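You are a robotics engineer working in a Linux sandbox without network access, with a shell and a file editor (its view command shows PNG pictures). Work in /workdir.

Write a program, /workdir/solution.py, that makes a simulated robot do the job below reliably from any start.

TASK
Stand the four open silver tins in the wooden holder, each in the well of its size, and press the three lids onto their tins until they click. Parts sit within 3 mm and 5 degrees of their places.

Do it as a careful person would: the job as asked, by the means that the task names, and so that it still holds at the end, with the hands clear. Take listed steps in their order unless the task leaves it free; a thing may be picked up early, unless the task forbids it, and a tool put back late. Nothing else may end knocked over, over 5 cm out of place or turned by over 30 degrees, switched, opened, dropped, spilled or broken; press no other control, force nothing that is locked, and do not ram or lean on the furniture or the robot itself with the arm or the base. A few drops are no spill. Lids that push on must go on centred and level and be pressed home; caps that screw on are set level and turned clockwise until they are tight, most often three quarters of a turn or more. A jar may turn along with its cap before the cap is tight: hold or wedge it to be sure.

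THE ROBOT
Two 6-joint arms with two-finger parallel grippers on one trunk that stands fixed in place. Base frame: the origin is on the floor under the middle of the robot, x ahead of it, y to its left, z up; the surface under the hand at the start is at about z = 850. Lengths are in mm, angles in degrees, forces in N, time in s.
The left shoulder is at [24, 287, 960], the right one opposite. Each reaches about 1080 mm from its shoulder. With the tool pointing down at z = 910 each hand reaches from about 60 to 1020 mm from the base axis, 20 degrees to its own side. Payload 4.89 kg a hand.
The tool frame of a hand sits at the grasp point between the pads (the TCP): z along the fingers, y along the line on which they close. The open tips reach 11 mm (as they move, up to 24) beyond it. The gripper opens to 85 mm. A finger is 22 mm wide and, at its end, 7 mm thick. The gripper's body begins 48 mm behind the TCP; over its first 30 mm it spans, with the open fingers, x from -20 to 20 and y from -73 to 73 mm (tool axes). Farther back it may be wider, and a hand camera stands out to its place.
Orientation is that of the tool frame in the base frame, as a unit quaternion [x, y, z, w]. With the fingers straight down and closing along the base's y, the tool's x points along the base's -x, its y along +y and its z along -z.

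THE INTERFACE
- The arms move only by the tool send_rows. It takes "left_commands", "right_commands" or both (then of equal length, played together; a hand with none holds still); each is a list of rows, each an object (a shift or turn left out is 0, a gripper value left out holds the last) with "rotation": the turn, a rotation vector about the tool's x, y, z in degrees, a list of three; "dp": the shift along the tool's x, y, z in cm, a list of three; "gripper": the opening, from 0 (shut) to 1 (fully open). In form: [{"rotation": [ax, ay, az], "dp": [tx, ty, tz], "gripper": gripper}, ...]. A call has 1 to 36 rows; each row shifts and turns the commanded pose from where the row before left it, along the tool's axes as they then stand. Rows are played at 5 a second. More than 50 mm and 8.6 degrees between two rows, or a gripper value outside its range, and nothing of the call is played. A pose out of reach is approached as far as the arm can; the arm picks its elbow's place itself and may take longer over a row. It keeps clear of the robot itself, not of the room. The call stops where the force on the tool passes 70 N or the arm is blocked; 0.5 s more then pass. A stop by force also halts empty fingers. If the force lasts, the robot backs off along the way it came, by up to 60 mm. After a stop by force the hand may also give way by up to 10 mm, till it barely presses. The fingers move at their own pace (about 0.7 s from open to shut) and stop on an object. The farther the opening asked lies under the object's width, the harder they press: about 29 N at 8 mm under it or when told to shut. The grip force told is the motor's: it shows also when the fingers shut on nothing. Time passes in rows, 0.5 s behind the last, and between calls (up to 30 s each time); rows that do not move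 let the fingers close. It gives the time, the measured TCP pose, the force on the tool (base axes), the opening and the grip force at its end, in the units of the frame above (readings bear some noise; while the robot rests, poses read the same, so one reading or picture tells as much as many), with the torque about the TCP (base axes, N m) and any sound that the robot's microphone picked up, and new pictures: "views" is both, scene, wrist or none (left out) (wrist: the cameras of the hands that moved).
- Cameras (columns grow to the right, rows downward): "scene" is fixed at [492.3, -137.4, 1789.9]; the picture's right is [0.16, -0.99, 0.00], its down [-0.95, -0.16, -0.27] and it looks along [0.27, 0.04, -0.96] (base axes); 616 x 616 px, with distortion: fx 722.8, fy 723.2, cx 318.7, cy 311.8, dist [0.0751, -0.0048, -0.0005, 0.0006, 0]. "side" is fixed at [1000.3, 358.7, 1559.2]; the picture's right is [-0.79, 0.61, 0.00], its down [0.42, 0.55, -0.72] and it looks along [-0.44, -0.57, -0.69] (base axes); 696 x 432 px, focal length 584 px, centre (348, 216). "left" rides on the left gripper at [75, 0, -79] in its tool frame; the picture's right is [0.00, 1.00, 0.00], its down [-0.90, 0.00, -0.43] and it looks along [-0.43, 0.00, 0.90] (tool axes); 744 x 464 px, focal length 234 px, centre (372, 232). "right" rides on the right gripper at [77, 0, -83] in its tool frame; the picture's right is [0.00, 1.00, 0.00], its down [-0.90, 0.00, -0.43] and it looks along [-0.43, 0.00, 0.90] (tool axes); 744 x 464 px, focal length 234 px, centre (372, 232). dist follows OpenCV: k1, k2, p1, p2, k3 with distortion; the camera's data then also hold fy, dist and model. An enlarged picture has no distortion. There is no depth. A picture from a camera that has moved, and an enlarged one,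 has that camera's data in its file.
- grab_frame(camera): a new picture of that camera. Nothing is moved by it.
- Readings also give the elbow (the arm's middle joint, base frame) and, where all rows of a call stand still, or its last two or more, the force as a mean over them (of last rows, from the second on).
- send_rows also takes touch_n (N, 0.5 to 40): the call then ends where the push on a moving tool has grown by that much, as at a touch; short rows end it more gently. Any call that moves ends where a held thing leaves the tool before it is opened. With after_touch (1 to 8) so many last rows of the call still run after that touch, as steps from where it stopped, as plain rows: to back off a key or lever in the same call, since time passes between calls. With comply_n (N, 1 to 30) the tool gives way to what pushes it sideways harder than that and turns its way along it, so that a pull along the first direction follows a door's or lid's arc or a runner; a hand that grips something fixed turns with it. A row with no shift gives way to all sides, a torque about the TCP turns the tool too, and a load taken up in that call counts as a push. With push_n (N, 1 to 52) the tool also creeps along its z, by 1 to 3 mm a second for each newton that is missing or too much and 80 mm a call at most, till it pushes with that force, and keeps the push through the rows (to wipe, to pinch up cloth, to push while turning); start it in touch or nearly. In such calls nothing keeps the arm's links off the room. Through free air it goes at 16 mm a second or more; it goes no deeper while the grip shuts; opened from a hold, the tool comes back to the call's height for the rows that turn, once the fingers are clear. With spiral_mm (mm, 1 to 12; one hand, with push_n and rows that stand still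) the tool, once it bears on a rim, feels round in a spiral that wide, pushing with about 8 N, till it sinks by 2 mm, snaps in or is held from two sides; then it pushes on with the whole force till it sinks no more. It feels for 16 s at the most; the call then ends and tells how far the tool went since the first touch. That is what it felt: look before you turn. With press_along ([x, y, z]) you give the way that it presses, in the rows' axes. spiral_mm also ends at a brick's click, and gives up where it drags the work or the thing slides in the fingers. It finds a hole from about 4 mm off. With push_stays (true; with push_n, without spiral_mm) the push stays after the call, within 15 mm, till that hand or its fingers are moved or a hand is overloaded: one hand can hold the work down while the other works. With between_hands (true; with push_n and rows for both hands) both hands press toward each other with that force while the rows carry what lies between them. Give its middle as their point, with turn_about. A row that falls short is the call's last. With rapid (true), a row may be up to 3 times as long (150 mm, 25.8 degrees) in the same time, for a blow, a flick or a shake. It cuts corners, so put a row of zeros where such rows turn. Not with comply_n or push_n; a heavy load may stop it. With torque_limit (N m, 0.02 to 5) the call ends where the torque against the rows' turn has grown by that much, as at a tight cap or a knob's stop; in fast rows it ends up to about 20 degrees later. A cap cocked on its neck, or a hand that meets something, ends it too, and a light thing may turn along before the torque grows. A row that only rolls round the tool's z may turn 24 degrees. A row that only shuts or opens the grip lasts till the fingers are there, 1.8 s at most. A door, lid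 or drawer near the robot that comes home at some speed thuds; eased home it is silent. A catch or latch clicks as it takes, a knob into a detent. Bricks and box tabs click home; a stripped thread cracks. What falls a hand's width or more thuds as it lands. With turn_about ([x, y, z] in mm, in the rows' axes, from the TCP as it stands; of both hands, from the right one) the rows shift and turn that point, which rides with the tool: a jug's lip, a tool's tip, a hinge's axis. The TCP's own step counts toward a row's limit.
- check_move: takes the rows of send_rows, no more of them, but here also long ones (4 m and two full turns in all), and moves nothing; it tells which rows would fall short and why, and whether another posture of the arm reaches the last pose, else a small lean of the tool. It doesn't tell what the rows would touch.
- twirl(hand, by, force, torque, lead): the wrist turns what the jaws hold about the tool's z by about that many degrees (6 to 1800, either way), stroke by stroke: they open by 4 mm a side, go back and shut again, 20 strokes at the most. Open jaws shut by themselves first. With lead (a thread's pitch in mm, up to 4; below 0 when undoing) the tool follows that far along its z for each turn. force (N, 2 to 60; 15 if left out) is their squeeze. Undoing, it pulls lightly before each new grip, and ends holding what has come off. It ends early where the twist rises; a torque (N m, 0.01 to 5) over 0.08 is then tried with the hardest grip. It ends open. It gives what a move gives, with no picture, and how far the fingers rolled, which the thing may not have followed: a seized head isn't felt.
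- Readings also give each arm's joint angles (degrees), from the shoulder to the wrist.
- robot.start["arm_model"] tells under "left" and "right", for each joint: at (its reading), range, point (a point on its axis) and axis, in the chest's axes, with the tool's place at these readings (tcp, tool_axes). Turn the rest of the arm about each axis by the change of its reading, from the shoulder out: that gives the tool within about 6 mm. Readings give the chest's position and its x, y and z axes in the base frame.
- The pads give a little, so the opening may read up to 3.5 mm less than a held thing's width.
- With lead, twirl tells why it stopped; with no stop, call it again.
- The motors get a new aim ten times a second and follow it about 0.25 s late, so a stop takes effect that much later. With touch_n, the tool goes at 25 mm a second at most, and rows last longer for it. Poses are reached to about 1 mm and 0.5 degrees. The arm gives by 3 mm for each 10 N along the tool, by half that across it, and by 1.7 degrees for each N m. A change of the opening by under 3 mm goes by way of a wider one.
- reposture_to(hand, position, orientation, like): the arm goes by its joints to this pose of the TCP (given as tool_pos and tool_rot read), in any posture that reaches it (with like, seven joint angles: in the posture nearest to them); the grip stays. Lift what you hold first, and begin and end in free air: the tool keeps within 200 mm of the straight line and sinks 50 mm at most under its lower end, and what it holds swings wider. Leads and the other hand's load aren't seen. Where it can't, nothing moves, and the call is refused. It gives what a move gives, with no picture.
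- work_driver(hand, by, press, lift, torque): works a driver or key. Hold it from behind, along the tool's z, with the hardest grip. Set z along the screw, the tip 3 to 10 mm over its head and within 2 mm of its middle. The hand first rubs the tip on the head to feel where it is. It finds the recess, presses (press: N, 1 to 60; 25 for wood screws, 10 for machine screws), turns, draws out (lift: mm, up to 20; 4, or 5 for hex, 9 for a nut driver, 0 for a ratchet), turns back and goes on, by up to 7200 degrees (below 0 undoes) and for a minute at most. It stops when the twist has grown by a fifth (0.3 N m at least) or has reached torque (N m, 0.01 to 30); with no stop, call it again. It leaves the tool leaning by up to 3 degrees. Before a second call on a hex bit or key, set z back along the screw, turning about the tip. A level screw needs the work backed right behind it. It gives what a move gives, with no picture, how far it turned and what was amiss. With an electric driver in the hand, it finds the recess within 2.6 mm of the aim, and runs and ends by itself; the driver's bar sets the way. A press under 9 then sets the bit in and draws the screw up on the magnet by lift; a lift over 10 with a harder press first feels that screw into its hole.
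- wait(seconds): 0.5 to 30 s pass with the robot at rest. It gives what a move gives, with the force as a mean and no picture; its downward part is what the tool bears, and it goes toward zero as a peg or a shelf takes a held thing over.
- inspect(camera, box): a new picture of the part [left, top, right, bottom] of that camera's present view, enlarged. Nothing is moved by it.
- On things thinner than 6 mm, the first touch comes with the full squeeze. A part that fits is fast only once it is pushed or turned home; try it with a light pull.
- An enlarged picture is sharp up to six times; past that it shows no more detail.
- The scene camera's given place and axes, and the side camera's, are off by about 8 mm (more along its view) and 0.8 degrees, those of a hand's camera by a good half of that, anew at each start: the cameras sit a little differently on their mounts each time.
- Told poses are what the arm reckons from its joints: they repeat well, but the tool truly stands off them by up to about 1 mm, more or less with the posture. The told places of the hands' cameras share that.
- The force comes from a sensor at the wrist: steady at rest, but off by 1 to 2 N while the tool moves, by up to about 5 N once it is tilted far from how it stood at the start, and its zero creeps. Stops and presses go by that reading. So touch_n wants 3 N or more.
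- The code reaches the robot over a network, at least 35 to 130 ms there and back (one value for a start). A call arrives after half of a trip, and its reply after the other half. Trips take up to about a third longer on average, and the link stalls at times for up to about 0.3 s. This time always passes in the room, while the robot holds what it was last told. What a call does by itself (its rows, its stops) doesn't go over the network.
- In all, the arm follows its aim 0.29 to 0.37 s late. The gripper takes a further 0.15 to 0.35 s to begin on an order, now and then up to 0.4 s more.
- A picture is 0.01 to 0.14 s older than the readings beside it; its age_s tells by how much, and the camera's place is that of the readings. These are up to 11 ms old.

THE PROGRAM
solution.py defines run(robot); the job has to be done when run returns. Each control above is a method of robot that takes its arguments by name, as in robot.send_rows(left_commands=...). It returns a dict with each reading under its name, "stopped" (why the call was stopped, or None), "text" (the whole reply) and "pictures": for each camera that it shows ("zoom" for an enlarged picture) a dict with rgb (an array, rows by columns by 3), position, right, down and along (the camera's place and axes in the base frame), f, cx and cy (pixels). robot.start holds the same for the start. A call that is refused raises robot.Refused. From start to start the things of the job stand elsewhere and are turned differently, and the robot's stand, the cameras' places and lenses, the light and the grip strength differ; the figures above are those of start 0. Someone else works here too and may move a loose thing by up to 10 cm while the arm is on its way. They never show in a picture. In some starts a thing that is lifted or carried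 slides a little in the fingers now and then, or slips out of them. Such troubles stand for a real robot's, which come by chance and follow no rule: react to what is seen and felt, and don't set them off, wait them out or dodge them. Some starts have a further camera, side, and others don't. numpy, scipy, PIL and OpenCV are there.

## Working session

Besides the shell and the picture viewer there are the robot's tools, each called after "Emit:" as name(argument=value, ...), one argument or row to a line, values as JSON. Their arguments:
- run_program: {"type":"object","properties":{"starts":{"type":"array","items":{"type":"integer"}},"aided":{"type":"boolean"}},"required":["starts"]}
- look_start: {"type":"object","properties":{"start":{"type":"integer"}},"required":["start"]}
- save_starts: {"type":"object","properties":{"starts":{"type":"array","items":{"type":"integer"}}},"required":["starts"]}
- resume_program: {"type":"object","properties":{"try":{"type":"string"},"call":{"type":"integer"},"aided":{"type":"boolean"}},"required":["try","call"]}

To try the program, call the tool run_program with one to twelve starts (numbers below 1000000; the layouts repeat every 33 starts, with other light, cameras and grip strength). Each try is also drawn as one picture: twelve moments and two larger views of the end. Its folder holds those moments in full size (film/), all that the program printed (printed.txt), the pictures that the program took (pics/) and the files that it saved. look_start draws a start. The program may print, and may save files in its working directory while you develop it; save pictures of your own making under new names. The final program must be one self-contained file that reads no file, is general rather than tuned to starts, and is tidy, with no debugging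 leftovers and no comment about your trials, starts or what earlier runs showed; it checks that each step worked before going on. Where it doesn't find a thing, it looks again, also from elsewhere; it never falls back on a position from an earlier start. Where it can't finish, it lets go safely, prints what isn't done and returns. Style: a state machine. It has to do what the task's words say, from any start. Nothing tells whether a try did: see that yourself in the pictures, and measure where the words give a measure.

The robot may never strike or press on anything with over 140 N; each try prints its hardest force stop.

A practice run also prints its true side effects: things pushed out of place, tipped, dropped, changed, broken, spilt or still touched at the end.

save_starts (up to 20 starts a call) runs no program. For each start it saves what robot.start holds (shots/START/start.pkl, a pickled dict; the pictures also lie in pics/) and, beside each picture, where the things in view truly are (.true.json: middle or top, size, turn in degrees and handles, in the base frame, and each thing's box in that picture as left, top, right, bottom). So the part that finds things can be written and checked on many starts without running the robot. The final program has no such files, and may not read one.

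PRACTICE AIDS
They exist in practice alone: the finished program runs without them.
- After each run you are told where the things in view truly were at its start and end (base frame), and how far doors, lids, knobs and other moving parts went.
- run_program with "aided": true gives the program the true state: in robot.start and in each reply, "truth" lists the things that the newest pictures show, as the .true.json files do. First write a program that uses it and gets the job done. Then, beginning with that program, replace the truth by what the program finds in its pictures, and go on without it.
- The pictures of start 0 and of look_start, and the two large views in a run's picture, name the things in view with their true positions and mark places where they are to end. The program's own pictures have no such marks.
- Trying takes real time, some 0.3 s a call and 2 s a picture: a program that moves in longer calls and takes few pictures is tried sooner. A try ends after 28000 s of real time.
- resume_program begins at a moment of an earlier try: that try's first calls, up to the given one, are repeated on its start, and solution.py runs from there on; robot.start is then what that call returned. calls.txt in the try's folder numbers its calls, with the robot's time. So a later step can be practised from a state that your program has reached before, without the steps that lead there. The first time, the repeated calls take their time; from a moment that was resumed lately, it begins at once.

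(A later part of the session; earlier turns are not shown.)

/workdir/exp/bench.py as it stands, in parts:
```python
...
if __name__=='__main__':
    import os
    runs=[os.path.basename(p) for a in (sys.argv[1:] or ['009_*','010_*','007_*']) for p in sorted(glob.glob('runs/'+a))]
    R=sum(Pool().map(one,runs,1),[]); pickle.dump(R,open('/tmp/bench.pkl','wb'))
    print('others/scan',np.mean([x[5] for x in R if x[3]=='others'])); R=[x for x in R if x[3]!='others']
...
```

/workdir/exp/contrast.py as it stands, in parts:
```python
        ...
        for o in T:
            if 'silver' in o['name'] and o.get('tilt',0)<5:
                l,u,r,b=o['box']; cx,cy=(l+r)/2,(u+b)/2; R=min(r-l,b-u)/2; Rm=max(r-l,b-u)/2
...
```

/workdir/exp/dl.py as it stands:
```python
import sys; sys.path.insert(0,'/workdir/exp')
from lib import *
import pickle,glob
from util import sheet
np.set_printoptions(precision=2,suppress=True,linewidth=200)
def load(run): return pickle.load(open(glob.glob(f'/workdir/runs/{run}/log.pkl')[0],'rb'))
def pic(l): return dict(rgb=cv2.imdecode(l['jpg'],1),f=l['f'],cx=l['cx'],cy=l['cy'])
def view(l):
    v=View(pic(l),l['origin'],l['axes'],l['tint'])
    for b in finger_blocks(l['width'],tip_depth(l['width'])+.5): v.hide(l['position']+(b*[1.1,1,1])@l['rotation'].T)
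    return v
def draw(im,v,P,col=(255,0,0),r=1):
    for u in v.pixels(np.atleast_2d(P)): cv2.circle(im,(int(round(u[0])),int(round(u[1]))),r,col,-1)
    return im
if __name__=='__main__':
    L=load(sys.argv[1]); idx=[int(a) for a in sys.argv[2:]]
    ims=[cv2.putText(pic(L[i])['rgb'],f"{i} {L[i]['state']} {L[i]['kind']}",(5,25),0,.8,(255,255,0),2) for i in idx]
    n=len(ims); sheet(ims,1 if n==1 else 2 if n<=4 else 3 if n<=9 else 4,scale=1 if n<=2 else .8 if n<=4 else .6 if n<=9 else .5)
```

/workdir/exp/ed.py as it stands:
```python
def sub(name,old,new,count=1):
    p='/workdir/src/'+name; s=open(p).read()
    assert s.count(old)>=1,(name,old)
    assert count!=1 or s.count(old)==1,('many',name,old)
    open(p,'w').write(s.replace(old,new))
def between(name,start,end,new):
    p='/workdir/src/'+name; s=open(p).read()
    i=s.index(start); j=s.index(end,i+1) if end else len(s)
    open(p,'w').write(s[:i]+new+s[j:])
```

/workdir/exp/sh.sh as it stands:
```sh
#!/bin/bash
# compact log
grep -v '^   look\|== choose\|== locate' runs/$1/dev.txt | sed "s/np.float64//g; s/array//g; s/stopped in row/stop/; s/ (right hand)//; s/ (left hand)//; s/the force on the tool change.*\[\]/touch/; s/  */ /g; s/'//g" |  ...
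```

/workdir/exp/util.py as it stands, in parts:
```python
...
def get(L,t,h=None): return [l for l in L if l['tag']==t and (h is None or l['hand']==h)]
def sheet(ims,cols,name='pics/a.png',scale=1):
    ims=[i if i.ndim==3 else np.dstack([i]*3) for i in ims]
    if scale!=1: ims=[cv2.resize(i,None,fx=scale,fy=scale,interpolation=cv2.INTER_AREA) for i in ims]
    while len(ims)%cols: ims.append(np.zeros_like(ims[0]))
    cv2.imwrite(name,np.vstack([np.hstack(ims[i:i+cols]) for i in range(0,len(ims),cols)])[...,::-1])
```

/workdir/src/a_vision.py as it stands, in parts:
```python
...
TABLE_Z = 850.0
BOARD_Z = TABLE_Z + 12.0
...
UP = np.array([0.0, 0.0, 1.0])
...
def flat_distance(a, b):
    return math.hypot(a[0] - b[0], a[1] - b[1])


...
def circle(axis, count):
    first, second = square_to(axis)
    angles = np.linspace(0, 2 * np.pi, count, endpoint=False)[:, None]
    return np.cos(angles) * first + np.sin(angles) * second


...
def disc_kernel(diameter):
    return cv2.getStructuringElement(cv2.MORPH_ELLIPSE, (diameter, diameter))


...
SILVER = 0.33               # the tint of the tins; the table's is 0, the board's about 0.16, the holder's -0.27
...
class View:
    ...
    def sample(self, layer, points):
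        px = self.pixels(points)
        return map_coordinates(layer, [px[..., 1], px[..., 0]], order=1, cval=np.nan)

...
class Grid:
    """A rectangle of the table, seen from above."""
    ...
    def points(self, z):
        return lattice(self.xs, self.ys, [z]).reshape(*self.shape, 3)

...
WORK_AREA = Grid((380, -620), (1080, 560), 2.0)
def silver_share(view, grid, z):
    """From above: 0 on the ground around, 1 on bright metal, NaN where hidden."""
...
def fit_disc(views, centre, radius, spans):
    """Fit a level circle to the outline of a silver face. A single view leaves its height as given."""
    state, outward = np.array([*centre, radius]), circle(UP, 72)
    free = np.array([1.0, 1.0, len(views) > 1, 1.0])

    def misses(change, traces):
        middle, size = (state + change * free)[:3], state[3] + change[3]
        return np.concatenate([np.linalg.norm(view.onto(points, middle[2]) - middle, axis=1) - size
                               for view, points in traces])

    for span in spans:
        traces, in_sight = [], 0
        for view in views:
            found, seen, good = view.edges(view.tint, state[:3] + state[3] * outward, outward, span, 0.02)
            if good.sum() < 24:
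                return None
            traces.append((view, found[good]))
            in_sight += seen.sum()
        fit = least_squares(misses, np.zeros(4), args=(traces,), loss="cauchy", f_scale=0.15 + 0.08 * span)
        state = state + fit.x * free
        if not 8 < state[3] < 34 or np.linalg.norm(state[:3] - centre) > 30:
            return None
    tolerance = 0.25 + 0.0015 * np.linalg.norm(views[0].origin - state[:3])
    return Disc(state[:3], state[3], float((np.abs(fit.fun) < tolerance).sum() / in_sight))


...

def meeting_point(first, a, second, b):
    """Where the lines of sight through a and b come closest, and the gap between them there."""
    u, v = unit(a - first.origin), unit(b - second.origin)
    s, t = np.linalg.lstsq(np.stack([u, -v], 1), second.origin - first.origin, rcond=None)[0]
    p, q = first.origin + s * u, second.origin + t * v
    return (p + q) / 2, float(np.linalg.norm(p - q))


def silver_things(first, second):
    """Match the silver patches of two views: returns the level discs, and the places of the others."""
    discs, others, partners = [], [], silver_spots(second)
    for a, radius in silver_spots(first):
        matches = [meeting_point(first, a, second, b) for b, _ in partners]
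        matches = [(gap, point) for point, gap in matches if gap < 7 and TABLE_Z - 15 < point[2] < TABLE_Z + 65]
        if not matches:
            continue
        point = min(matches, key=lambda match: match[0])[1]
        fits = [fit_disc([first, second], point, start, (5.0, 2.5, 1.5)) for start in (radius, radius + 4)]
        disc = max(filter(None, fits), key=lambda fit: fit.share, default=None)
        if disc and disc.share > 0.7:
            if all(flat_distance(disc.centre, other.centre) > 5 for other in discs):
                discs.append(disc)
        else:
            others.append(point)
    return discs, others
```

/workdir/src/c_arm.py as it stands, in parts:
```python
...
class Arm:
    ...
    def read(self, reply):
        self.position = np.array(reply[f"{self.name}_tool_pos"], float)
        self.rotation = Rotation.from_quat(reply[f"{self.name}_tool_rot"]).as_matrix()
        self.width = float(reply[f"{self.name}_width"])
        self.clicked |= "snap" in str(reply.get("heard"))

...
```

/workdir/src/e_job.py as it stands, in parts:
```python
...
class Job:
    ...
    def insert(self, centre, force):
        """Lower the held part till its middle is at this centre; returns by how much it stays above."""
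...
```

```bash
cd /workdir && cat exp/lib.py exp/tint.py; f=$(ls shots/8/pics/*right.true.json); head -c 900 $f; echo; ls shots/8/pics; nproc; exp/sh.sh 010_start8 260 | head -90
```

```text
import glob
exec(compile(''.join(open(f).read() for f in sorted(glob.glob('/workdir/src/[a-z]_*.py'))),'sol','exec'))
import sys; sys.path.insert(0,'exp')
from dl import *
ims=[]
for a in sys.argv[1:]:
    r,i=a.split(':'); L=load(r); v=view(L[int(i)])
    ims.append(pic(L[int(i)])['rgb'])
    t=(np.nan_to_num(v.tint)*255/1.0+128).clip(0,255).astype(np.uint8); ims.append(cv2.applyColorMap(t,cv2.COLORMAP_TURBO)[...,::-1].copy())
sheet(ims,4 if len(ims)>6 else 2,scale=.5 if len(ims)>6 else .7)
{"time_s": 0.0, "things": [{"name": "tiny silver tin", "centre": [667.0, -135.0, 873.0], "size": [27.0, 27.0, 21.0], "yaw": -52.0, "tilt": 0, "foot_top_z": [862.0, 883.0], "box": [430, 259, 447, 277]}, {"name": "small silver tin", "centre": [838.0, -117.0, 873.0], "size": [33.0, 33.0, 21.0], "yaw": -93.0, "tilt": 0, "foot_top_z": [862.0, 883.0], "box": [429, 325, 446, 343]}, {"name": "silver disc tin", "centre": [763.0, -119.0, 871.0], "size": [40.0, 40.0, 19.0], "yaw": -126.0, "tilt": 0, "foot_top_z": [862.0, 881.0], "box": [430, 297, 451, 317]}, {"name": "large silver tin", "centre": [812.0, -210.0, 874.0], "size": [54.0, 54.0, 24.0], "yaw": -50.0, "tilt": 0, "foot_top_z": [862.0, 886.0], "box": [383, 312, 409, 339]}, {"name": "tiny silver lid", "centre": [690.0, 3.0, 855.0], "size": [30.0, 30.0, 10.0], "yaw": 155.0, "tilt": 0, "foot_top_z": [850.0, 860.0], "box": [495, 266, 512, 280]}
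000_left.json
000_left.png
000_left.true.json
000_right.json
000_right.png
000_right.true.json
000_scene.json
000_scene.png
000_scene.true.json
000_side.json
000_side.png
000_side.true.json
2
== calibrate None t=0.0 n=0
 cal right [ 1.3 -1.2 -4.2] [0.5, -0.14, -0.38] -0.42
 cal left [ 0.7 -2.1 0.8] [0.01, -0.04, -0.27] -0.42
== survey None t=9.0 n=6
 scene [] n 11 bowls [[704.0, -328.0], [950.0, -66.0]]
 holder (([824.1, 94.7, 872. ]), (-0.38))
 scene [(medium tin, [760, -119, 872], 0, 0.4), (small tin, [835, -117, 872], 0, 0.6), (large lid, [670, 145, 855], 0, 0.1), (small lid, [691, 72, 855], 0, 0.0), (tiny lid, [688, 2, 855], 0, 0.4)] n 20 bowls [[704.0, -328.0], [950.0, -66.0]]
 scene [(medium tin, [760, -119, 872], 0, 0.4), (small tin, [835, -117, 872], 0, 0.6), (tiny tin, [664, -135, 872], 0, 1.1), (large lid, [669, 145, 855], 0, 0.9), (small lid, [689, 72, 855], 0, 0.9), (tiny lid, [686, 2, 855], 0, 2.8)] n 22 bowls [[704.0, -328.
 scene [(medium tin, [761, -119, 872], 0, 0.2), (tiny tin, [664, -135, 872], 0, 1.1), (large lid, [669, 145, 855], 0, 0.9), (small lid, [689, 72, 855], 0, 0.9), (tiny lid, [686, 2, 855], 0, 2.8)] n 19 bowls [[704.0, -328.0], [950.0, -66.0]]
 scene [(medium tin, [761, -119, 872], 0, 0.2), (tiny tin, [664, -135, 872], 0, 1.1), (large lid, [669, 145, 855], 0, 0.9), (small lid, [689, 72, 855], 0, 0.9), (tiny lid, [686, 2, 855], 0, 2.8)] n 26 bowls [[704.0, -328.0], [950.0, -66.0]]
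 scene [(medium tin, [761, -119, 872], 0, 0.2), (tiny tin, [664, -135, 872], 0, 1.1), (large lid, [669, 145, 855], 0, 0.9), (small lid, [689, 72, 855], 0, 0.9), (tiny lid, [686, 2, 855], 0, 2.8)] n 25 bowls [[704.0, -328.0], [950.0, -66.0]]
== search large tin t=56.2 n=32
 scene [(large tin, [810, -210, 874], 0, 2.6), (medium tin, [761, -119, 872], 0, 0.2), (tiny tin, [665, -136, 872], 0, 0.6), (large lid, [669, 145, 855], 0, 0.9), (tiny lid, [687, 2, 855], 0, 2.3)] n 28 bowls [[704.0, -328.0], [950.0, -66.0]]
 scene [(medium tin, [761, -119, 872], 0, 0.3), (tiny tin, [665, -136, 872], 0, 0.6), (large lid, [669, 145, 855], 0, 0.9), (tiny lid, [687, 2, 855], 0, 2.3)] n 26 bowls [[706.0, -330.0], [950.0, -66.0]]
== search large tin t=66.7 n=40
 holder None
 scene [(tiny tin, [665, -136, 872], 0, 0.6), (large lid, [669, 145, 855], 0, 0.9)] n 26 bowls [[704.0, -330.0], [950.0, -66.0], [810.0, -436.0]]
 scene [(tiny tin, [665, -136, 872], 0, 0.6), (large lid, [669, 145, 855], 0, 0.9)] n 27 bowls [[704.0, -330.0], [950.0, -66.0], [810.0, -436.0]]
 scene [(tiny tin, [665, -136, 872], 0, 0.6), (large lid, [669, 145, 855], 0, 0.9)] n 30 bowls [[950.0, -64.0], [704.0, -330.0], [810.0, -436.0]]
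== search large tin t=83.3 n=52
 holder (([824.2, 94.9, 872. ]), (-90.27))
 scene [(medium tin, [761, -119, 872], 0, 2.5), (small tin, [835, -117, 872], 0, 1.4), (tiny tin, [665, -136, 872], 0, 0.6), (large lid, [669, 145, 855], 0, 0.9), (small lid, [691, 72, 855], 0, 2.4), (tiny lid, [688, 2, 855], 0, 2.7)] n 35 bowls [[950.0, -64.0
== search large tin t=98.5 n=57
 scene [(medium tin, [761, -119, 872], 0, 2.5), (small tin, [835, -117, 872], 0, 1.4), (tiny tin, [665, -136, 872], 0, 0.6), (large lid, [669, 145, 855], 0, 4.1), (small lid, [689, 72, 855], 0, 2.9), (tiny lid, [686, 2, 855], 0, 1.6)] n 33 bowls [[950.0, -64.0
== search large tin t=104.4 n=61
 scene [(medium tin, [761, -119, 872], 0, 2.5), (small tin, [835, -117, 872], 0, 1.4), (large lid, [669, 145, 855], 0, 4.1), (small lid, [689, 72, 855], 0, 2.9), (tiny lid, [686, 2, 855], 0, 1.6)] n 34 bowls [[706.0, -328.0], [950.0, -64.0], [810.0, -436.0]]
 scene [(large lid, [669, 145, 855], 0, 4.1), (small lid, [689, 72, 855], 0, 2.9)] n 30 bowls [[704.0, -328.0], [950.0, -64.0], [810.0, -436.0]]
== search large tin t=118.2 n=70
 scene [(large lid, [669, 146, 855], 0, 1.2), (small lid, [690, 73, 855], 0, 1.5)] n 31 bowls [[704.0, -328.0], [950.0, -64.0], [810.0, -436.0]]
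== search large tin t=126.2 n=75
 scene [(large lid, [669, 146, 855], 0, 1.2), (small lid, [690, 73, 855], 0, 1.5)] n 41 bowls [[950.0, -64.0], [704.0, -328.0], [810.0, -436.0]]
 scene [(large lid, [669, 146, 855], 0, 1.2), (small lid, [690, 73, 855], 0, 1.5)] n 39 bowls [[952.0, -66.0], [704.0, -328.0], [810.0, -436.0]]
== search large tin t=147.3 n=84
 scene [(small tin, [836, -117, 872], 0, 0.3), (large lid, [669, 146, 855], 0, 1.2), (small lid, [690, 73, 855], 0, 1.5)] n 40 bowls [[950.0, -66.0], [704.0, -328.0], [810.0, -436.0]]
 scene [(large lid, [669, 146, 855], 0, 1.2), (small lid, [690, 73, 855], 0, 1.5)] n 40 bowls [[950.0, -66.0], [704.0, -328.0], [810.0, -436.0]]
 scene [(large lid, [669, 146, 855], 0, 1.2), (small lid, [690, 73, 855], 0, 1.5)] n 33 bowls [[950.0, -66.0], [704.0, -328.0], [810.0, -436.0]]
== search large tin t=163.2 n=96
 scene [(large lid, [669, 146, 855], 0, 1.2), (small lid, [690, 73, 855], 0, 1.5)] n 33 bowls [[950.0, -66.0], [704.0, -328.0], [810.0, -436.0]]
== search large tin t=177.9 n=101
search (large tin): it cant be found
== recover large tin t=177.9 n=101
 scene [(large lid, [669, 146, 855], 0, 1.2), (small lid, [690, 73, 855], 0, 1.5)] n 34 bowls [[950.0, -66.0], [704.0, -328.0], [810.0, -436.0]]
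 scene [(large lid, [669, 146, 855], 0, 1.2), (small lid, [690, 73, 855], 0, 1.5)] n 31 bowls [[950.0, -66.0], [704.0, -328.0], [810.0, -436.0]]
 scene [(large lid, [669, 146, 855], 0, 1.2), (small lid, [690, 73, 855], 0, 1.5)] n 34 bowls [[950.0, -66.0], [704.0, -328.0], [810.0, -436.0]]
 scene [(large lid, [669, 146, 855], 0, 1.2), (small lid, [690, 73, 855], 0, 1.5)] n 32 bowls [[950.0, -68.0], [704.0, -328.0], [810.0, -436.0]]
== search medium tin t=219.9 n=118
 scene [(tiny tin, [665, -135, 872], 0, 0.1), (large lid, [669, 146, 855], 0, 1.2)] n 33 bowls [[704.0, -330.0], [950.0, -68.0], [810.0, -436.0]]
== search medium tin t=224.9 n=122
 holder None
 scene [(tiny tin, [665, -135, 872], 0, 0.1), (large lid, [669, 146, 855], 0, 1.2)] n 34 bowls [[702.0, -330.0], [950.0, -66.0], [810.0, -436.0]]
 holder None
 scene [(medium tin, [761, -119, 872], 0, 0.3), (tiny tin, [665, -135, 872], 0, 0.1), (large lid, [669, 146, 855], 0, 1.2)] n 35 bowls [[950.0, -68.0], [702.0, -330.0], [810.0, -436.0]]
 scene [(small tin, [836, -117, 872], 0, 0.4), (tiny tin, [665, -135, 872], 0, 0.1), (large lid, [669, 146, 855], 0, 1.2)] n 36 bowls [[950.0, -68.0], [702.0, -330.0], [810.0, -436.0]]
== search medium tin t=240.5 n=134
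 holder (([824. , 94.7, 872. ]), (-90.33))
 scene [(medium tin, [760, -119, 872], 0, 1.5), (small tin, [835, -118, 872], 0, 1.2), (tiny tin, [665, -135, 872], 0, 0.1), (large lid, [669, 146, 855], 0, 1.2), (small lid, [691, 72, 855], 0, 0.6), (tiny lid, [688, 2, 855], 0, 0.7)] n 40 bowls [[950.0, -68.0
 scene [(medium tin, [760, -119, 872], 0, 1.5), (tiny tin, [665, -135, 872], 0, 0.1), (large lid, [669, 146, 855], 0, 1.2), (small lid, [691, 72, 855], 0, 0.6), (tiny lid, [688, 2, 855], 0, 0.7)] n 39 bowls [[950.0, -68.0], [702.0, -330.0], [810.0, -436.0]]
 scene [(medium tin, [761, -119, 872], 0, 0.2), (tiny tin, [665, -135, 872], 0, 0.1), (large lid, [669, 146, 855], 0, 1.2), (small lid, [691, 72, 855], 0, 0.6), (tiny lid, [688, 2, 855], 0, 0.7)] n 38 bowls [[704.0, -330.0], [950.0, -68.0], [810.0, -436.0]]
== search medium tin t=265.0 n=148
 scene [(large tin, [810, -210, 874], 0, 2.3), (medium tin, [761, -119, 872], 0, 0.2), (tiny tin, [665, -136, 872], 0, 0.2), (large lid, [669, 146, 855], 0, 1.2), (tiny lid, [687, 2, 855], 0, 1.7)] n 40 bowls [[704.0, -330.0], [950.0, -68.0], [810.0, -436.0]]
 scene [(large tin, [810, -210, 874], 0, 2.3), (medium tin, [761, -119, 872], 0, 0.2), (tiny tin, [665, -136, 872], 0, 0.2), (large lid, [670, 145, 855], 0, 0.1), (small lid, [690, 73, 855], 0, 0.0), (tiny lid, [687, 2, 855], 0, 0.0)] n 41 bowls [[704.0, -330.
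== search medium tin t=280.1 n=157
 scene [(large tin, [810, -210, 874], 0, 2.3), (medium tin, [761, -119, 872], 0, 0.2), (large lid, [670, 145, 855], 0, 0.1), (small lid, [690, 73, 855], 0, 0.0), (tiny lid, [687, 2, 855], 0, 0.0)] n 42 bowls [[704.0, -328.0], [950.0, -68.0], [810.0, -436.0]]
 scene [(large tin, [810, -210, 874], 0, 2.3), (large lid, [670, 145, 855], 0, 0.1), (small lid, [690, 73, 855], 0, 0.0)] n 41 bowls [[704.0, -328.0], [950.0, -68.0], [810.0, -436.0]]
== search medium tin t=294.2 n=166
 scene [(large tin, [810, -210, 874], 0, 2.3), (large lid, [669, 146, 855], 0, 0.2), (small lid, [690, 73, 855], 0, 0.0)] n 39 bowls [[704.0, -328.0], [950.0, -68.0], [810.0, -436.0]]
== search medium tin t=302.9 n=171
 scene [(large lid, [669, 146, 855], 0, 0.2), (small lid, [690, 73, 855], 0, 0.0)] n 35 bowls [[950.0, -66.0], [704.0, -328.0], [810.0, -436.0]]
 scene [(medium tin, [761, -119, 872], 0, 0.3), (large lid, [669, 146, 855], 0, 0.2), (small lid, [690, 73, 855], 0, 0.0)] n 35 bowls [[950.0, -66.0], [704.0, -328.0], [810.0, -436.0]]
== pick medium tin t=322.3 n=180
 plan [ 761. -119.4 871.5] tilt 0 brg 0 (left, ([ 760.3, -119. , 895.6]), -30, 2, ([859.4, 130.6, 897.1]), -10, 2, True, 0.2)
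 disc (([-0.4, -0.3, 0. ]), r 19.23/20.00 sh 0.97, ([ 760.6, -119.8, 881. ]))
 call 186 left {touch_n: 4.0} [759.8, -119.0, 895.9] F [-0.9, -0.3, 0.6] w 50.4 []
 call 187 left {} [759.7, -119.0, 896.1] F [-0.7, -0.4, 0.7] w 40.0 []
== seat medium tin t=339.4 n=188
 grip zero 0.83 [(0.0, 0.83, [0.0, 0.0]), (-6.0, 0.38, [4.0, -3.0]), (6.0, 0.51, [-4.5, 3.5])]
 holder None
seat (medium tin): the holder isnt where it was
== recover medium tin t=344.2 n=192
== set_down medium tin t=346.7 n=193
 call 197 left {touch_n: 4.0} [555.0, -24.4, 884.5] F [-0.4, -0.5, 0.6] w 40.0 stop 10: touch
 call 198 left {} [555.0, -24.3, 884.5] F [-0.7, -0.3, 0.3] w 48.9 []
== survey medium tin t=359.6 n=199
 scene [(medium tin, [556, -25, 860], 1, 0.0), (large lid, [669, 146, 855], 0, 0.2), (small lid, [690, 73, 855], 0, 0.0)] n 36 bowls [[952.0, -66.0], [704.0, -328.0], [810.0, -436.0]]
 holder (([824.3, 94.9, 872. ]), (-0.32))
 scene [(medium tin, [556, -25, 860], 1, 0.0), (small tin, [835, -117, 872], 0, 0.3), (large lid, [669, 146, 855], 0, 0.2), (small lid, [691, 73, 855], 0, 0.3), (tiny lid, [688, 2, 855], 0, 0.2)] n 39 bowls [[952.0, -66.0], [704.0, -328.0], [810.0, -436.0]]
 scene [(medium tin, [556, -24, 860], 0, 1.1), (small tin, [835, -117, 872], 0, 0.3), (tiny tin, [664, -136, 872], 0, 1.0), (large lid, [669, 144, 855], 0, 1.4), (small lid, [689, 71, 855], 0, 1.8), (tiny lid, [686, 1, 855], 0, 2.8)] n 40 bowls [[952.0, -66.0]
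 scene [(medium tin, [556, -24, 860], 0, 0.2), (small tin, [835, -117, 872], 0, 0.3), (tiny tin, [664, -136, 872], 0, 1.0), (large lid, [669, 144, 855], 0, 1.4), (small lid, [689, 71, 855], 0, 1.8), (tiny lid, [686, 1, 855], 0, 2.8)] n 40 bowls [[952.0, -66.0]
== pick medium tin t=388.4 n=218
 plan [556.4 -23.9 859.5] tilt 0 brg 0 (left, ([556.4, -23.9, 883.1]), -30, 0, ([860.5, 130.7, 896.6]), -10, 0, True, 0.0)
```

```bash
cd /workdir && python3 exp/tint.py 010_start8:2 010_start8:4 010_start8:8 010_start8:10 && cat exp/util.py
```

```text
import numpy as np,cv2,pickle,json,glob
np.set_printoptions(precision=2,suppress=True,linewidth=170)
def proj(pic,P):
    d=np.asarray(P,float)-pic['position']; z=d@pic['along']
    return np.stack([pic['cx']+pic['f']*(d@pic['right'])/z,pic['cy']+pic['f']*(d@pic['down'])/z],-1)
def rect(pic,z,x0,x1,y0,y1,s):
    xs=np.arange(x1,x0,-s);ys=np.arange(y1,y0,-s)
    X,Y=np.meshgrid(xs,ys,indexing='ij')
    u=proj(pic,np.stack([X,Y,np.full(X.shape,z)],-1)).astype(np.float32)-0.5
    return cv2.remap(pic['rgb'],u[...,0],u[...,1],cv2.INTER_LINEAR)
def logs(pat='runs/006_start*'):
    return {int(d.split('start')[1]):pickle.load(open(d+'/log.pkl','rb')) for d in sorted(glob.glob(pat))}
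def get(L,t,h=None): return [l for l in L if l['tag']==t and (h is None or l['hand']==h)]
def sheet(ims,cols,name='pics/a.png',scale=1):
    ims=[i if i.ndim==3 else np.dstack([i]*3) for i in ims]
    if scale!=1: ims=[cv2.resize(i,None,fx=scale,fy=scale,interpolation=cv2.INTER_AREA) for i in ims]
    while len(ims)%cols: ims.append(np.zeros_like(ims[0]))
    cv2.imwrite(name,np.vstack([np.hstack(ims[i:i+cols]) for i in range(0,len(ims),cols)])[...,::-1])
```

View /workdir/pics/a.png

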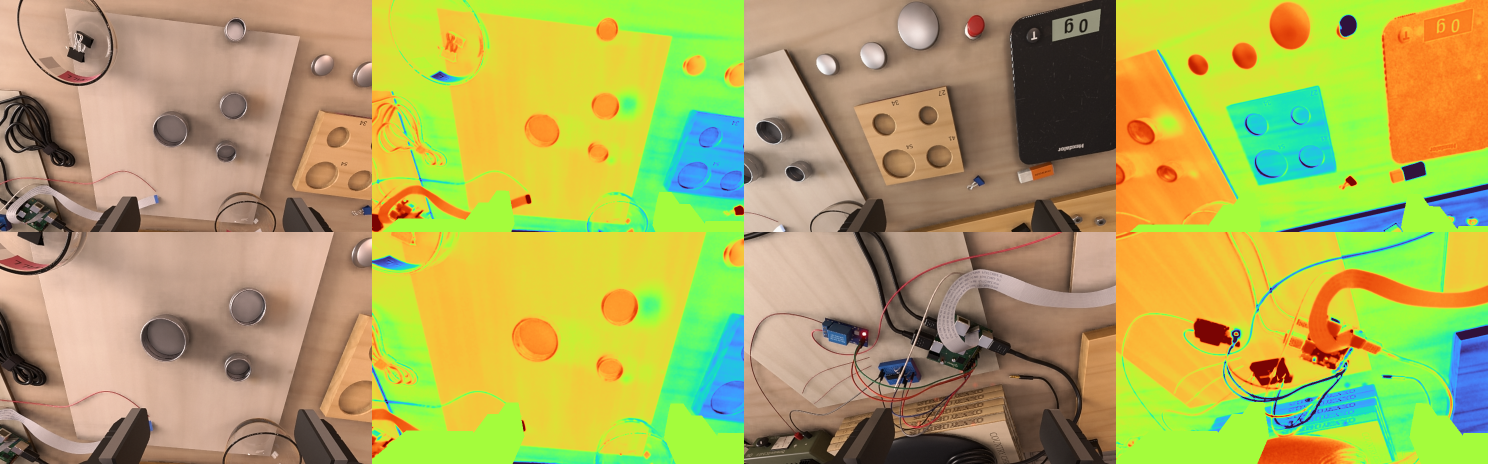

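```bash
cd /workdir && sed -i "s/if 'silver' in o\['name'\] and o.get('tilt',0)<5:/if 'silver' in o['name'] and o.get('tilt',0)<5 and 'box' in o:/" exp/contrast.py && python3 exp/contrast.py 2>&1 | tail -5
```

```text
tin [(46, np.float32(0.088)), (8, np.float32(0.124)), (50, np.float32(0.126)), (20, np.float32(0.141)), (62, np.float32(0.143)), (42, np.float32(0.144)), (23, np.float32(0.146)), (61, np.float32(0.156)), (52, np.float32(0.162)), (37, np.float32(0.163))] [0.161 0.182 0.216]
lid [(42, np.float32(0.232)), (8, np.float32(0.258)), (50, np.float32(0.264)), (13, np.float32(0.272)), (11, np.float32(0.278)), (0, np.float32(0.282)), (62, np.float32(0.285)), (75, np.float32(0.287)), (63, np.float32(0.287)), (12, np.float32(0.287))] [0.287 0.308 0.331]
```

```bash
cd /workdir && cat > exp/s1.py <<'E'
import sys,glob; sys.path.insert(0,'exp')
from util import *
from PIL import Image
ims=[]
for s in sys.argv[1:]:
    for cam in('right','left'):
        rgb=np.array(Image.open(f'shots/{s}/pics/000_{cam}.png').convert('RGB'))
        g=cv2.GaussianBlur(rgb.astype(np.float32),(0,0),1)+8; t=np.log(g[...,2]/g[...,0]); t-=np.median(t[:150])
        ims+=[rgb,cv2.applyColorMap((t*255+128).clip(0,255).astype(np.uint8),cv2.COLORMAP_TURBO)[...,::-1].copy()]
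sheet(ims,4,scale=.5)
E
python3 exp/s1.py 46 50 42 20
```

```text
(no output)
```

View /workdir/pics/a.png

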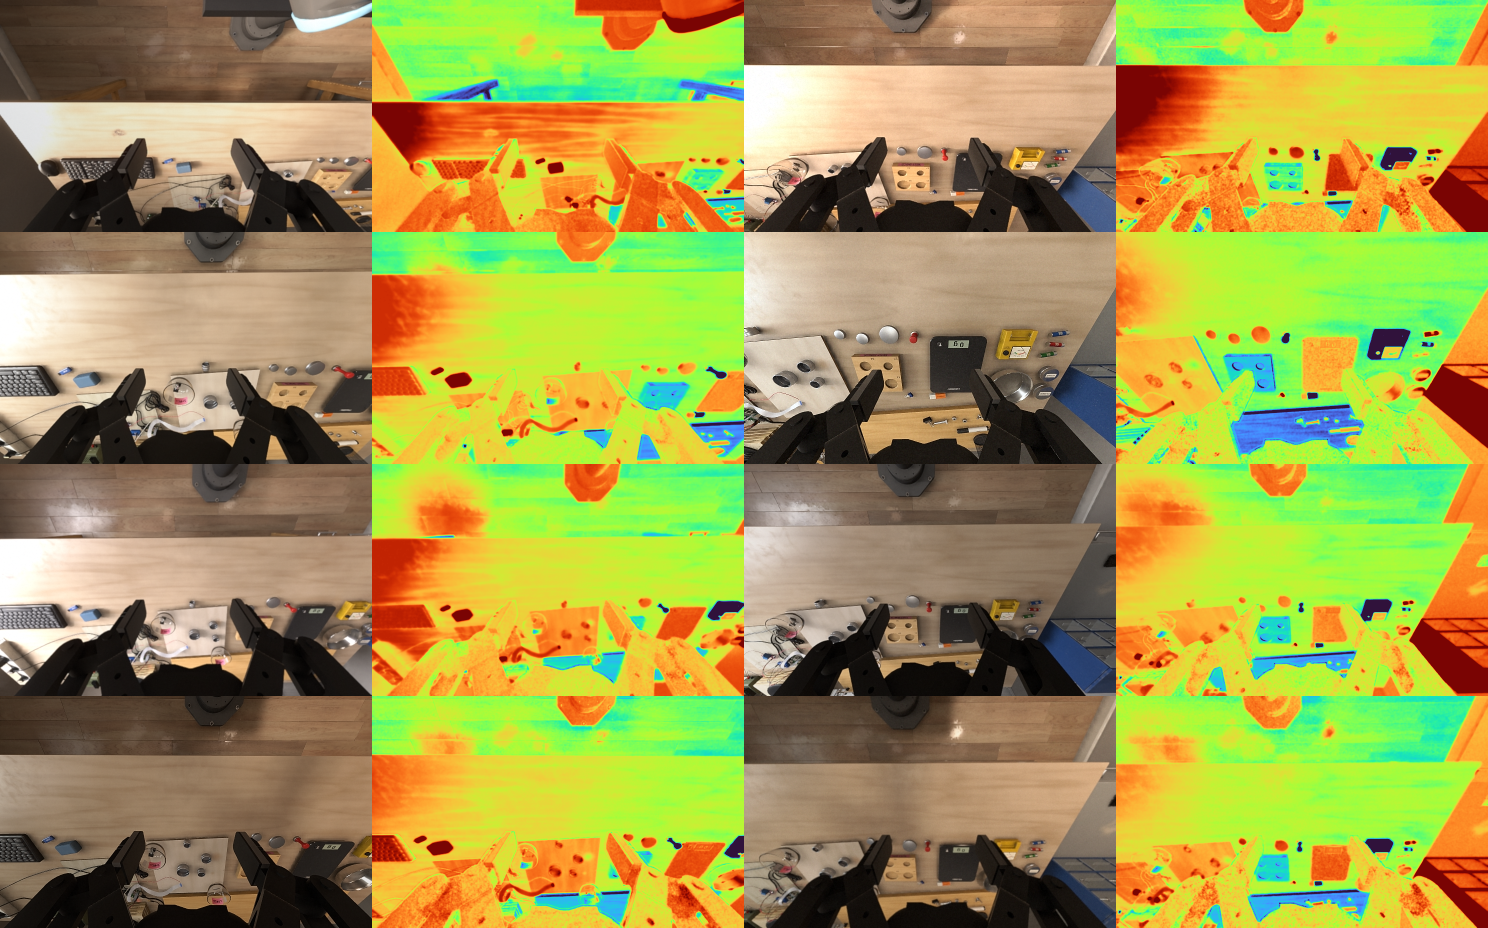

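```bash
cd /workdir && cat > /tmp/e.py <<'E'
import sys; sys.path.insert(0,'exp')
from ed import *
between('a_vision.py','def silver_share','def silver_spots','''def silver_share(view, grid, z):
    """From above: 0 on the ground around, 1 on bright metal, NaN where hidden."""
    def widest(values, outside, operation, diameter):
        return operation(np.where(hidden, outside, values).astype(np.float32), disc_kernel(int(diameter / grid.step) | 1))

    tint = view.sample(view.tint, grid.points(z))
    hidden = ~np.isfinite(tint)
    filled = cv2.GaussianBlur(np.where(hidden, 0.0, tint).astype(np.float32), (0, 0), 0.6)
    smooth = cv2.medianBlur(filled, 5)
    ground = np.clip(widest(widest(smooth, 1.0, cv2.erode, 72), -1.0, cv2.dilate, 72), 0.0, SILVER - 0.1)
    contrast = np.clip(widest(smooth, -1.0, cv2.dilate, 50) - ground, 0.55 * (SILVER - ground), np.maximum(SILVER - ground, 0.13))
    return np.where(hidden, np.nan, (filled - ground) / contrast)


''')
E
python3 /tmp/e.py && time python3 exp/bench.py
```

```text
others/scan 8.706976744186047
all Counter({'ok': 558, 'odd': 9, 'none': 4, 'false': 3, 'wrong': 2}) near Counter({'ok': 118, 'none': 1})
010_start8 {'odd': 7, 'none': 4} of 42 [(16, 'large tin', 'none')]
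large tin dr,dz,share,misfit [-0.06 -0.53  0.94  0.24] [0.13 1.11 0.06 0.31]
medium tin dr,dz,share,misfit [-0.05 -0.45  0.94  0.54] [0.18 1.4  0.05 0.9 ]
small tin dr,dz,share,misfit [-0.11 -0.95  0.89  0.33] [0.17 1.21 0.09 0.34]
tiny tin dr,dz,share,misfit [-0.06 -0.76  0.97  0.36] [0.15 1.12 0.05 1.18]
large lid dr,dz,share,misfit [ 0.07 -1.39  0.97  0.55] [0.2  1.38 0.04 0.74]
small lid dr,dz,share,misfit [ 0.01 -1.13  0.97  0.47] [0.2  1.37 0.04 0.64]
tiny lid dr,dz,share,misfit [ 0.04 -1.03  0.98  0.45] [0.21 1.34 0.04 0.62]
('009_start17', 2, '[1056. -470.  863.]', 'false') [0.   0.   0.   0.8  3.12] ('tiny lid', 0.0)
('010_start1', 2, '[ 951. -400.  853.]', 'false') [0.  0.  0.  0.7 8.7] ('tiny lid', 0.0)
('010_start10', 2, 'medium tin', 'wrong') [328.69  -0.03   0.37   1.     4.66] ('medium tin', 180.0)
('010_start15', 30, '[ 751. -162.  864.]', 'false') [0.  0.  0.  0.8 2.6] ('tiny lid', 0.0)
('007_start29', 3, 'medium tin', 'wrong') [305.15  -0.03   1.89   0.92   4.86] ('medium tin', 180.0)
real	1m7.785s
user	2m3.870s
sys	0m5.676s
```

```bash
cd /workdir && cat > exp/share.py <<'E'
import sys; sys.path.insert(0,'exp')
from dl import *
ims=[]
for a in sys.argv[1:]:
    r,i=a.split(':'); L=load(r); v=view(L[int(i)]); t=L[int(i)]['target']
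    g=Grid(t[:2]-200,t[:2]+200,2.0); up=lambda m:cv2.resize(m[::-1,::-1].copy(),None,fx=2,fy=2,interpolation=cv2.INTER_NEAREST)
    col=lambda m:up(cv2.applyColorMap((np.nan_to_num(m)*255).clip(0,255).astype(np.uint8),cv2.COLORMAP_TURBO)[...,::-1])
    P=g.points(870); s=silver_share(v,g,870)
    ims+=[col(v.sample(v.tint,P)*2+.2),col(s*.8),col((v.sample(v.light,P)-3.5)/2.2)]
sheet(ims,3)
E
python3 exp/share.py 010_start8:16 010_start8:17; python3 - <<'E'
import pickle
R=pickle.load(open('/tmp/bench.pkl','rb'))
print([(x[1],x[2],x[3],round(x[5])) for x in R if x[0]=='010_start8' and x[3] in('none','odd')])
E
```

```text
[(2, 'large tin', 'odd', 326), (2, 'medium tin', 'none', 318), (2, 'tiny tin', 'odd', 311), (8, 'large tin', 'odd', 253), (8, 'medium tin', 'odd', 244), (16, 'large tin', 'none', 233), (16, 'small tin', 'odd', 252), (18, 'large tin', 'none', 307), (18, 'medium tin', 'none', 297), (18, 'tiny tin', 'odd', 290), (30, 'large tin', 'odd', 284)]
```

View /workdir/pics/a.png

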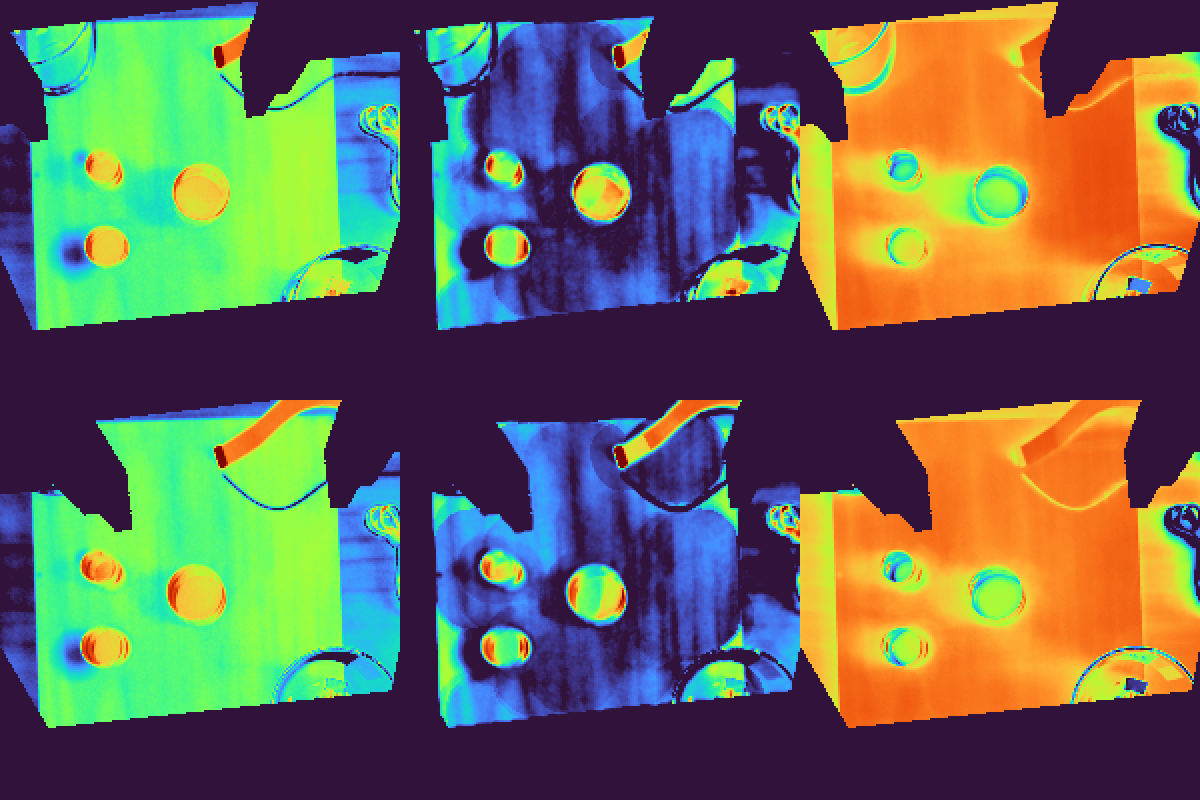

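```bash
cd /workdir && cat > /tmp/e.py <<'E'
import sys; sys.path.insert(0,'exp')
from ed import *
between('a_vision.py','def silver_share','def silver_spots','''def silver_share(view, grid, z):
    """From above: 0 on the ground around, 1 on bright metal, NaN where hidden."""
    tint = view.sample(view.tint, grid.points(z))
    hidden = ~np.isfinite(tint)
    filled = cv2.GaussianBlur(np.where(hidden, 0.0, tint).astype(np.float32), (0, 0), 0.6)
    kernel = disc_kernel(int(72 / grid.step) | 1)
    lowest = cv2.erode(np.where(hidden, 1.0, cv2.medianBlur(filled, 5)).astype(np.float32), kernel)
    ground = np.clip(cv2.dilate(np.where(hidden, -1.0, lowest).astype(np.float32), kernel), 0.0, SILVER - 0.13)
    return np.where(hidden, np.nan, (filled - ground) / (SILVER - ground))


def round_spots(view):
    """The middles (at a tin's height) and radii of the circles around which the tint falls outward, however faintly."""
    points, radii = WORK_AREA.points(BOARD_Z + 8), np.arange(11.0, 33.0, 1.5)
    slopes = np.nan_to_num(np.gradient(view.sample(view.tint, points))).astype(np.float32)
    slopes /= np.hypot(*slopes) + 0.012
    offsets = np.mgrid[-18:19, -18:19] * WORK_AREA.step
    distances, scores = np.maximum(np.hypot(*offsets), 1.0), []
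    for radius in radii:
        ring = np.maximum(0.0, 1 - np.abs(distances - radius) / 2.5)
        scores.append(-sum(cv2.filter2D(slope, -1, ring * offset / distances / ring.sum())
                           for slope, offset in zip(slopes, offsets)))
    best, sizes, spots = np.max(scores, axis=0), radii[np.argmax(scores, axis=0)], []
    while best.max() > 0.38:
        cell = np.unravel_index(best.argmax(), best.shape)
        spots.append((points[cell], sizes[cell]))
        best[np.linalg.norm(points - points[cell], axis=-1) < sizes[cell]] = 0
    return spots


''')
between('a_vision.py','def silver_things',None,'''def paired_spots(first, second, find_spots):
    """The places and radii of the spots that both views show."""
    partners = find_spots(second)
    for a, radius in find_spots(first):
        matches = [meeting_point(first, a, second, b) for b, _ in partners]
        matches = [(gap, point) for point, gap in matches if gap < 7 and TABLE_Z - 15 < point[2] < TABLE_Z + 65]
        if matches:
            yield min(matches, key=lambda match: match[0])[1], radius


def silver_things(first, second):
    """The level discs that two views show, and the places of the other silver things."""
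    discs, others = [], []
    for find_spots in (round_spots, silver_spots):
        for point, radius in paired_spots(first, second, find_spots):
            if any(flat_distance(point, disc.centre) < disc.radius for disc in discs):
                continue
            fits = [fit_disc([first, second], point, start, (5.0, 2.5, 1.5)) for start in (radius, radius + 4)]
            disc = max(filter(None, fits), key=lambda fit: fit.share, default=None)
            if disc and disc.share > 0.7 and all(flat_distance(disc.centre, other.centre) > 5 for other in discs):
                discs.append(disc)
            elif find_spots is silver_spots:
                others.append(point)
    return discs, others
''')
sub('a_vision.py','outward, span, 0.02)','outward, span, 0.012)')
E
python3 /tmp/e.py && python3 - <<'E'
import re
s=open('/workdir/exp/dl.py').read()
if 'STRESS' not in s:
    s=s.replace("    for b in finger_blocks","    if STRESS: v.tint=v.tint*np.float32(STRESS[0])+np.float32(STRESS[1])\n    for b in finger_blocks").replace("def load(","import os\nSTRESS=[float(x) for x in os.environ.get('STRESS','').split()]\ndef load(")
    open('/workdir/exp/dl.py','w').write(s)
E
time python3 exp/bench.py
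```

```text
others/scan 3.4930232558139536
all Counter({'ok': 569, 'false': 33, 'odd': 2, 'wrong': 2}) near Counter({'ok': 119})
009_start17 {'odd': 1, 'false': 4} of 32 []
010_start15 {'false': 5} of 48 []
007_start29 {'wrong': 1, 'false': 4} of 33 []
large tin dr,dz,share,misfit [-0.07 -0.53  0.94  0.23] [0.13 1.07 0.05 0.3 ]
medium tin dr,dz,share,misfit [-0.04 -0.43  0.94  0.49] [0.15 1.34 0.05 0.83]
small tin dr,dz,share,misfit [-0.11 -0.95  0.9   0.33] [0.17 1.22 0.08 0.34]
tiny tin dr,dz,share,misfit [-0.07 -0.76  0.97  0.36] [0.15 1.12 0.04 1.17]
large lid dr,dz,share,misfit [ 0.07 -1.39  0.97  0.55] [0.2  1.39 0.04 0.75]
small lid dr,dz,share,misfit [ 0.01 -1.13  0.97  0.47] [0.21 1.37 0.04 0.64]
tiny lid dr,dz,share,misfit [ 0.04 -1.04  0.98  0.45] [0.21 1.34 0.04 0.62]
('009_start0', 2, '[989. 178. 857.]', 'false') [0.   0.   0.   0.8  1.27] ('small lid', 0.0)
('009_start0', 8, '[ 952. -499.  854.]', 'false') [0.   0.   0.   0.7  7.73] ('tiny lid', 180.0)
('009_start17', 2, '[1056. -470.  863.]', 'false') [0.   0.   0.   0.8  3.46] ('tiny lid', 0.0)
('009_start17', 4, '[789. 158. 870.]', 'false') [0.   0.   0.   0.95 4.19] ('small lid', 0.0)
('009_start17', 4, '[860. 158. 870.]', 'false') [0.   0.   0.   0.76 7.32] ('large lid', 0.0)
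('009_start17', 4, '[789. 230. 871.]', 'false') [0.   0.   0.   0.84 4.12] ('tiny lid', 0.0)
('009_start9', 4, '[838.  81. 870.]', 'false') [0.   0.   0.   0.88 8.54] ('tiny lid', 0.0)
('009_start9', 4, '[838.   8. 870.]', 'false') [0.   0.   0.   0.72 8.14] ('tiny lid', 0.0)
('010_start1', 2, '[ 950. -400.  854.]', 'false') [0.   0.   0.   0.74 8.57] ('tiny lid', 0.0)
('010_start1', 39, '[739. 221. 856.]', 'false') [0.   0.   0.   0.72 7.64] ('tiny lid', 0.0)
('010_start10', 2, 'medium tin', 'wrong') [328.69  -0.03   0.37   1.     4.66] ('medium tin', 180.0)
('010_start10', 2, '[734.  80. 884.]', 'false') [0.   0.   0.   0.76 4.16] ('large tin', 180.0)
('010_start10', 4, '[838.  81. 869.]', 'false') [0.   0.   0.   0.91 9.27] ('tiny lid', 0.0)
('010_start14', 4, '[789. 108. 869.]', 'false') [0.   0.   0.   0.94 5.59] ('small lid', 0.0)
real	2m22.175s
user	4m25.966s
sys	0m3.077s
```

```bash
cd /workdir && cat > /tmp/e.py <<'E'
import sys; sys.path.insert(0,'exp')
from ed import *
sub('a_vision.py','''def meeting_point''','''def is_silver(views, disc):
    """Whether a disc is bluer than the table, and than what lies around it."""
    inner, outer = (np.nanmedian([view.sample(view.tint, disc.centre + circle(UP, 48) * radius) for view in views])
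                    for radius in (disc.radius - 3, disc.radius + 5))
    return inner > max(0.3 * SILVER, outer + 0.04)


def meeting_point''')
sub('a_vision.py','''            if disc and disc.share > 0.7 and all(flat_distance(disc.centre, other.centre) > 5 for other in discs):
                discs.append(disc)
''','''            if disc and disc.share > 0.7 and is_silver([first, second], disc):
                discs = [other for other in discs if flat_distance(disc.centre, other.centre) > 5] + [disc]
''')
sub('a_vision.py','''    while best.max() > 0.38:''','''    best[~(cv2.blur(np.nan_to_num(tint), (7, 7)) > 0.2 * SILVER)] = 0
    while best.max() > 0.42:''')
sub('a_vision.py','''    slopes = np.nan_to_num(np.gradient(view.sample(view.tint, points))).astype(np.float32)
''','''    tint = view.sample(view.tint, points)
    slopes = np.nan_to_num(np.gradient(tint))
''')
E
python3 /tmp/e.py && time python3 exp/bench.py | grep -v dr,dz; STRESS="0.7 -0.04" python3 exp/bench.py '010_start[128]' '009_*' | grep -v dr,dz
```

```text
others/scan 3.4790697674418603
all Counter({'ok': 568, 'false': 6, 'wrong': 3, 'odd': 2}) near Counter({'ok': 119})
('009_start0', 2, '[989. 178. 857.]', 'false') [0.   0.   0.   0.8  1.27] ('small lid', 0.0)
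('009_start0', 8, '[ 952. -499.  854.]', 'false') [0.   0.   0.   0.7  7.73] ('tiny lid', 180.0)
('009_start17', 2, '[1056. -470.  863.]', 'false') [0.   0.   0.   0.8  3.46] ('tiny lid', 0.0)
('010_start1', 2, '[ 950. -400.  854.]', 'false') [0.   0.   0.   0.74 8.57] ('tiny lid', 0.0)
('010_start10', 2, 'medium tin', 'wrong') [328.69  -0.03   0.37   1.     4.66] ('medium tin', 180.0)
('010_start15', 26, '[ 953. -502.  851.]', 'false') [ 0.    0.    0.    0.74 10.79] ('tiny lid', 0.0)
('010_start4', 2, '[ 950. -398.  856.]', 'false') [0.   0.   0.   0.75 8.07] ('tiny lid', 180.0)
('010_start8', 16, 'small tin', 'wrong') [251.51  -1.86  -0.99   0.72   7.09] ('small tin', 180.0)
('007_start29', 3, 'medium tin', 'wrong') [305.15  -0.03   1.89   0.92   4.86] ('medium tin', 180.0)
others/scan 0.875
all Counter({'ok': 222, 'none': 5, 'false': 1}) near Counter({'ok': 42})
010_start8 {'none': 4} of 42 []
('009_start17', 2, '[1056. -470.  863.]', 'false') [0.   0.   0.   0.79 3.23] ('tiny lid', 0.0)
real	2m4.216s
user	3m54.207s
sys	0m3.166s
```

```bash
cd /workdir && python3 - <<'E'
import json,glob,numpy as np,collections
P=collections.defaultdict(list)
for s in range(33):
    T={}
    for f in glob.glob(f'shots/{s}/pics/*.true.json'):
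        for t in json.load(open(f))['things']: T[t['name']]=t
    for n,t in T.items():
        if 'centre' in t: P[n].append(t['centre'])
for n,p in P.items():
    p=np.array(p); print(n,len(p),p.min(0),p.max(0))
E
grep -h -B1 -A8 "0 mm wide" runs/010_start2/dev.txt | cut -c1-220 | head -40
```

```text
tiny silver tin 33 [ 653. -324.  863.] [818. -37. 873.]
small silver tin 33 [ 792. -229.  873.] [942. -15. 873.]
silver disc tin 33 [ 722. -228.  871.] [851. -28. 871.]
large silver tin 33 [ 771. -363.  874.] [ 920. -115.  874.]
tiny silver lid 33 [ 632. -105.  855.] [740. 100. 855.]
small silver lid 33 [625. -46. 855.] [819. 269. 855.]
large silver lid 33 [631.  30. 855.] [757. 245. 855.]
glass bowl 32 [ 666. -434.  890.] [ 799. -232.  890.]
small binder clip lever 26 [ 669. -444.  876.] [ 802. -242.  879.]
small binder clip jaw 30 [ 665. -448.  874.] [ 819. -239.  879.]
small binder clip 29 [ 665. -439.  872.] [ 819. -237.  877.]
pick-up magnet 33 [640. 120. 872.] [740. 320. 872.]
kitchen scale tare button 32 [664. 195. 869.] [764. 395. 869.]
cell tester test button 8 [690. 394. 876.] [790. 594. 876.]
kitchen scale 14 [750. 250. 859.] [850. 450. 859.]
cell tester spring contact 3 [686. 455. 869.] [736. 505. 869.]
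plywood base board 4 [ 819. -245.  856.] [ 919. -243.  856.]
wooden disc holder 2 [825.  45. 861.] [825.  45. 861.]
cell tester 3 [719. 425. 862.] [769. 475. 862.]
blue binder clip jaw 1 [933. 140. 856.] [933. 140. 856.]
   call 53 left {} [735.4, -115.7, 895.7] F [0.5, 0.0, 0.1] w 0.0   []
pick (medium tin): the fingers hold something 0 mm wide
== recover medium tin t=81.7 n=53
   call 54 left {} [735.4, -115.7, 895.7] F [0.3, -0.2, 0.4] w 20.1   []
   look 18 right [ 724.3  -75.1 1061.1]
   look 19 right [ 745.6 -156.7 1062.3]
   scene [('large tin', [812, 58, 876], 0, 0.0), ('medium tin', [665, -97, 872], 0, 0.4), ('small tin', [818, -133, 872], 0, 0.1), ('tiny tin', [661, -204, 872], 0, 0.2), ('large lid', [653, 147, 855], 0, 0.2), ('small l
== choose medium tin t=95.3 n=61
== locate medium tin t=95.3 n=61
   look 20 right [ 652.7  -57.1 1011.6]
```

```bash
cd /workdir && python3 - <<'E'
import sys; sys.path.insert(0,'exp')
from dl import *
ims=[]
for r,i,p in [('009_start0',4,(989,178,857)),('009_start0',2,(989,178,857)),('009_start17',2,(1056,-470,863)),('010_start1',2,(950,-400,854))]:
    l=load(r)[i]; v=view(l); im=pic(l)['rgb'].copy(); ims.append(draw(im,v,np.array(p)+circle(UP,40)*25,(0,255,0)))
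sheet(ims,2,scale=.9)
E
```

```text
(no output)
```

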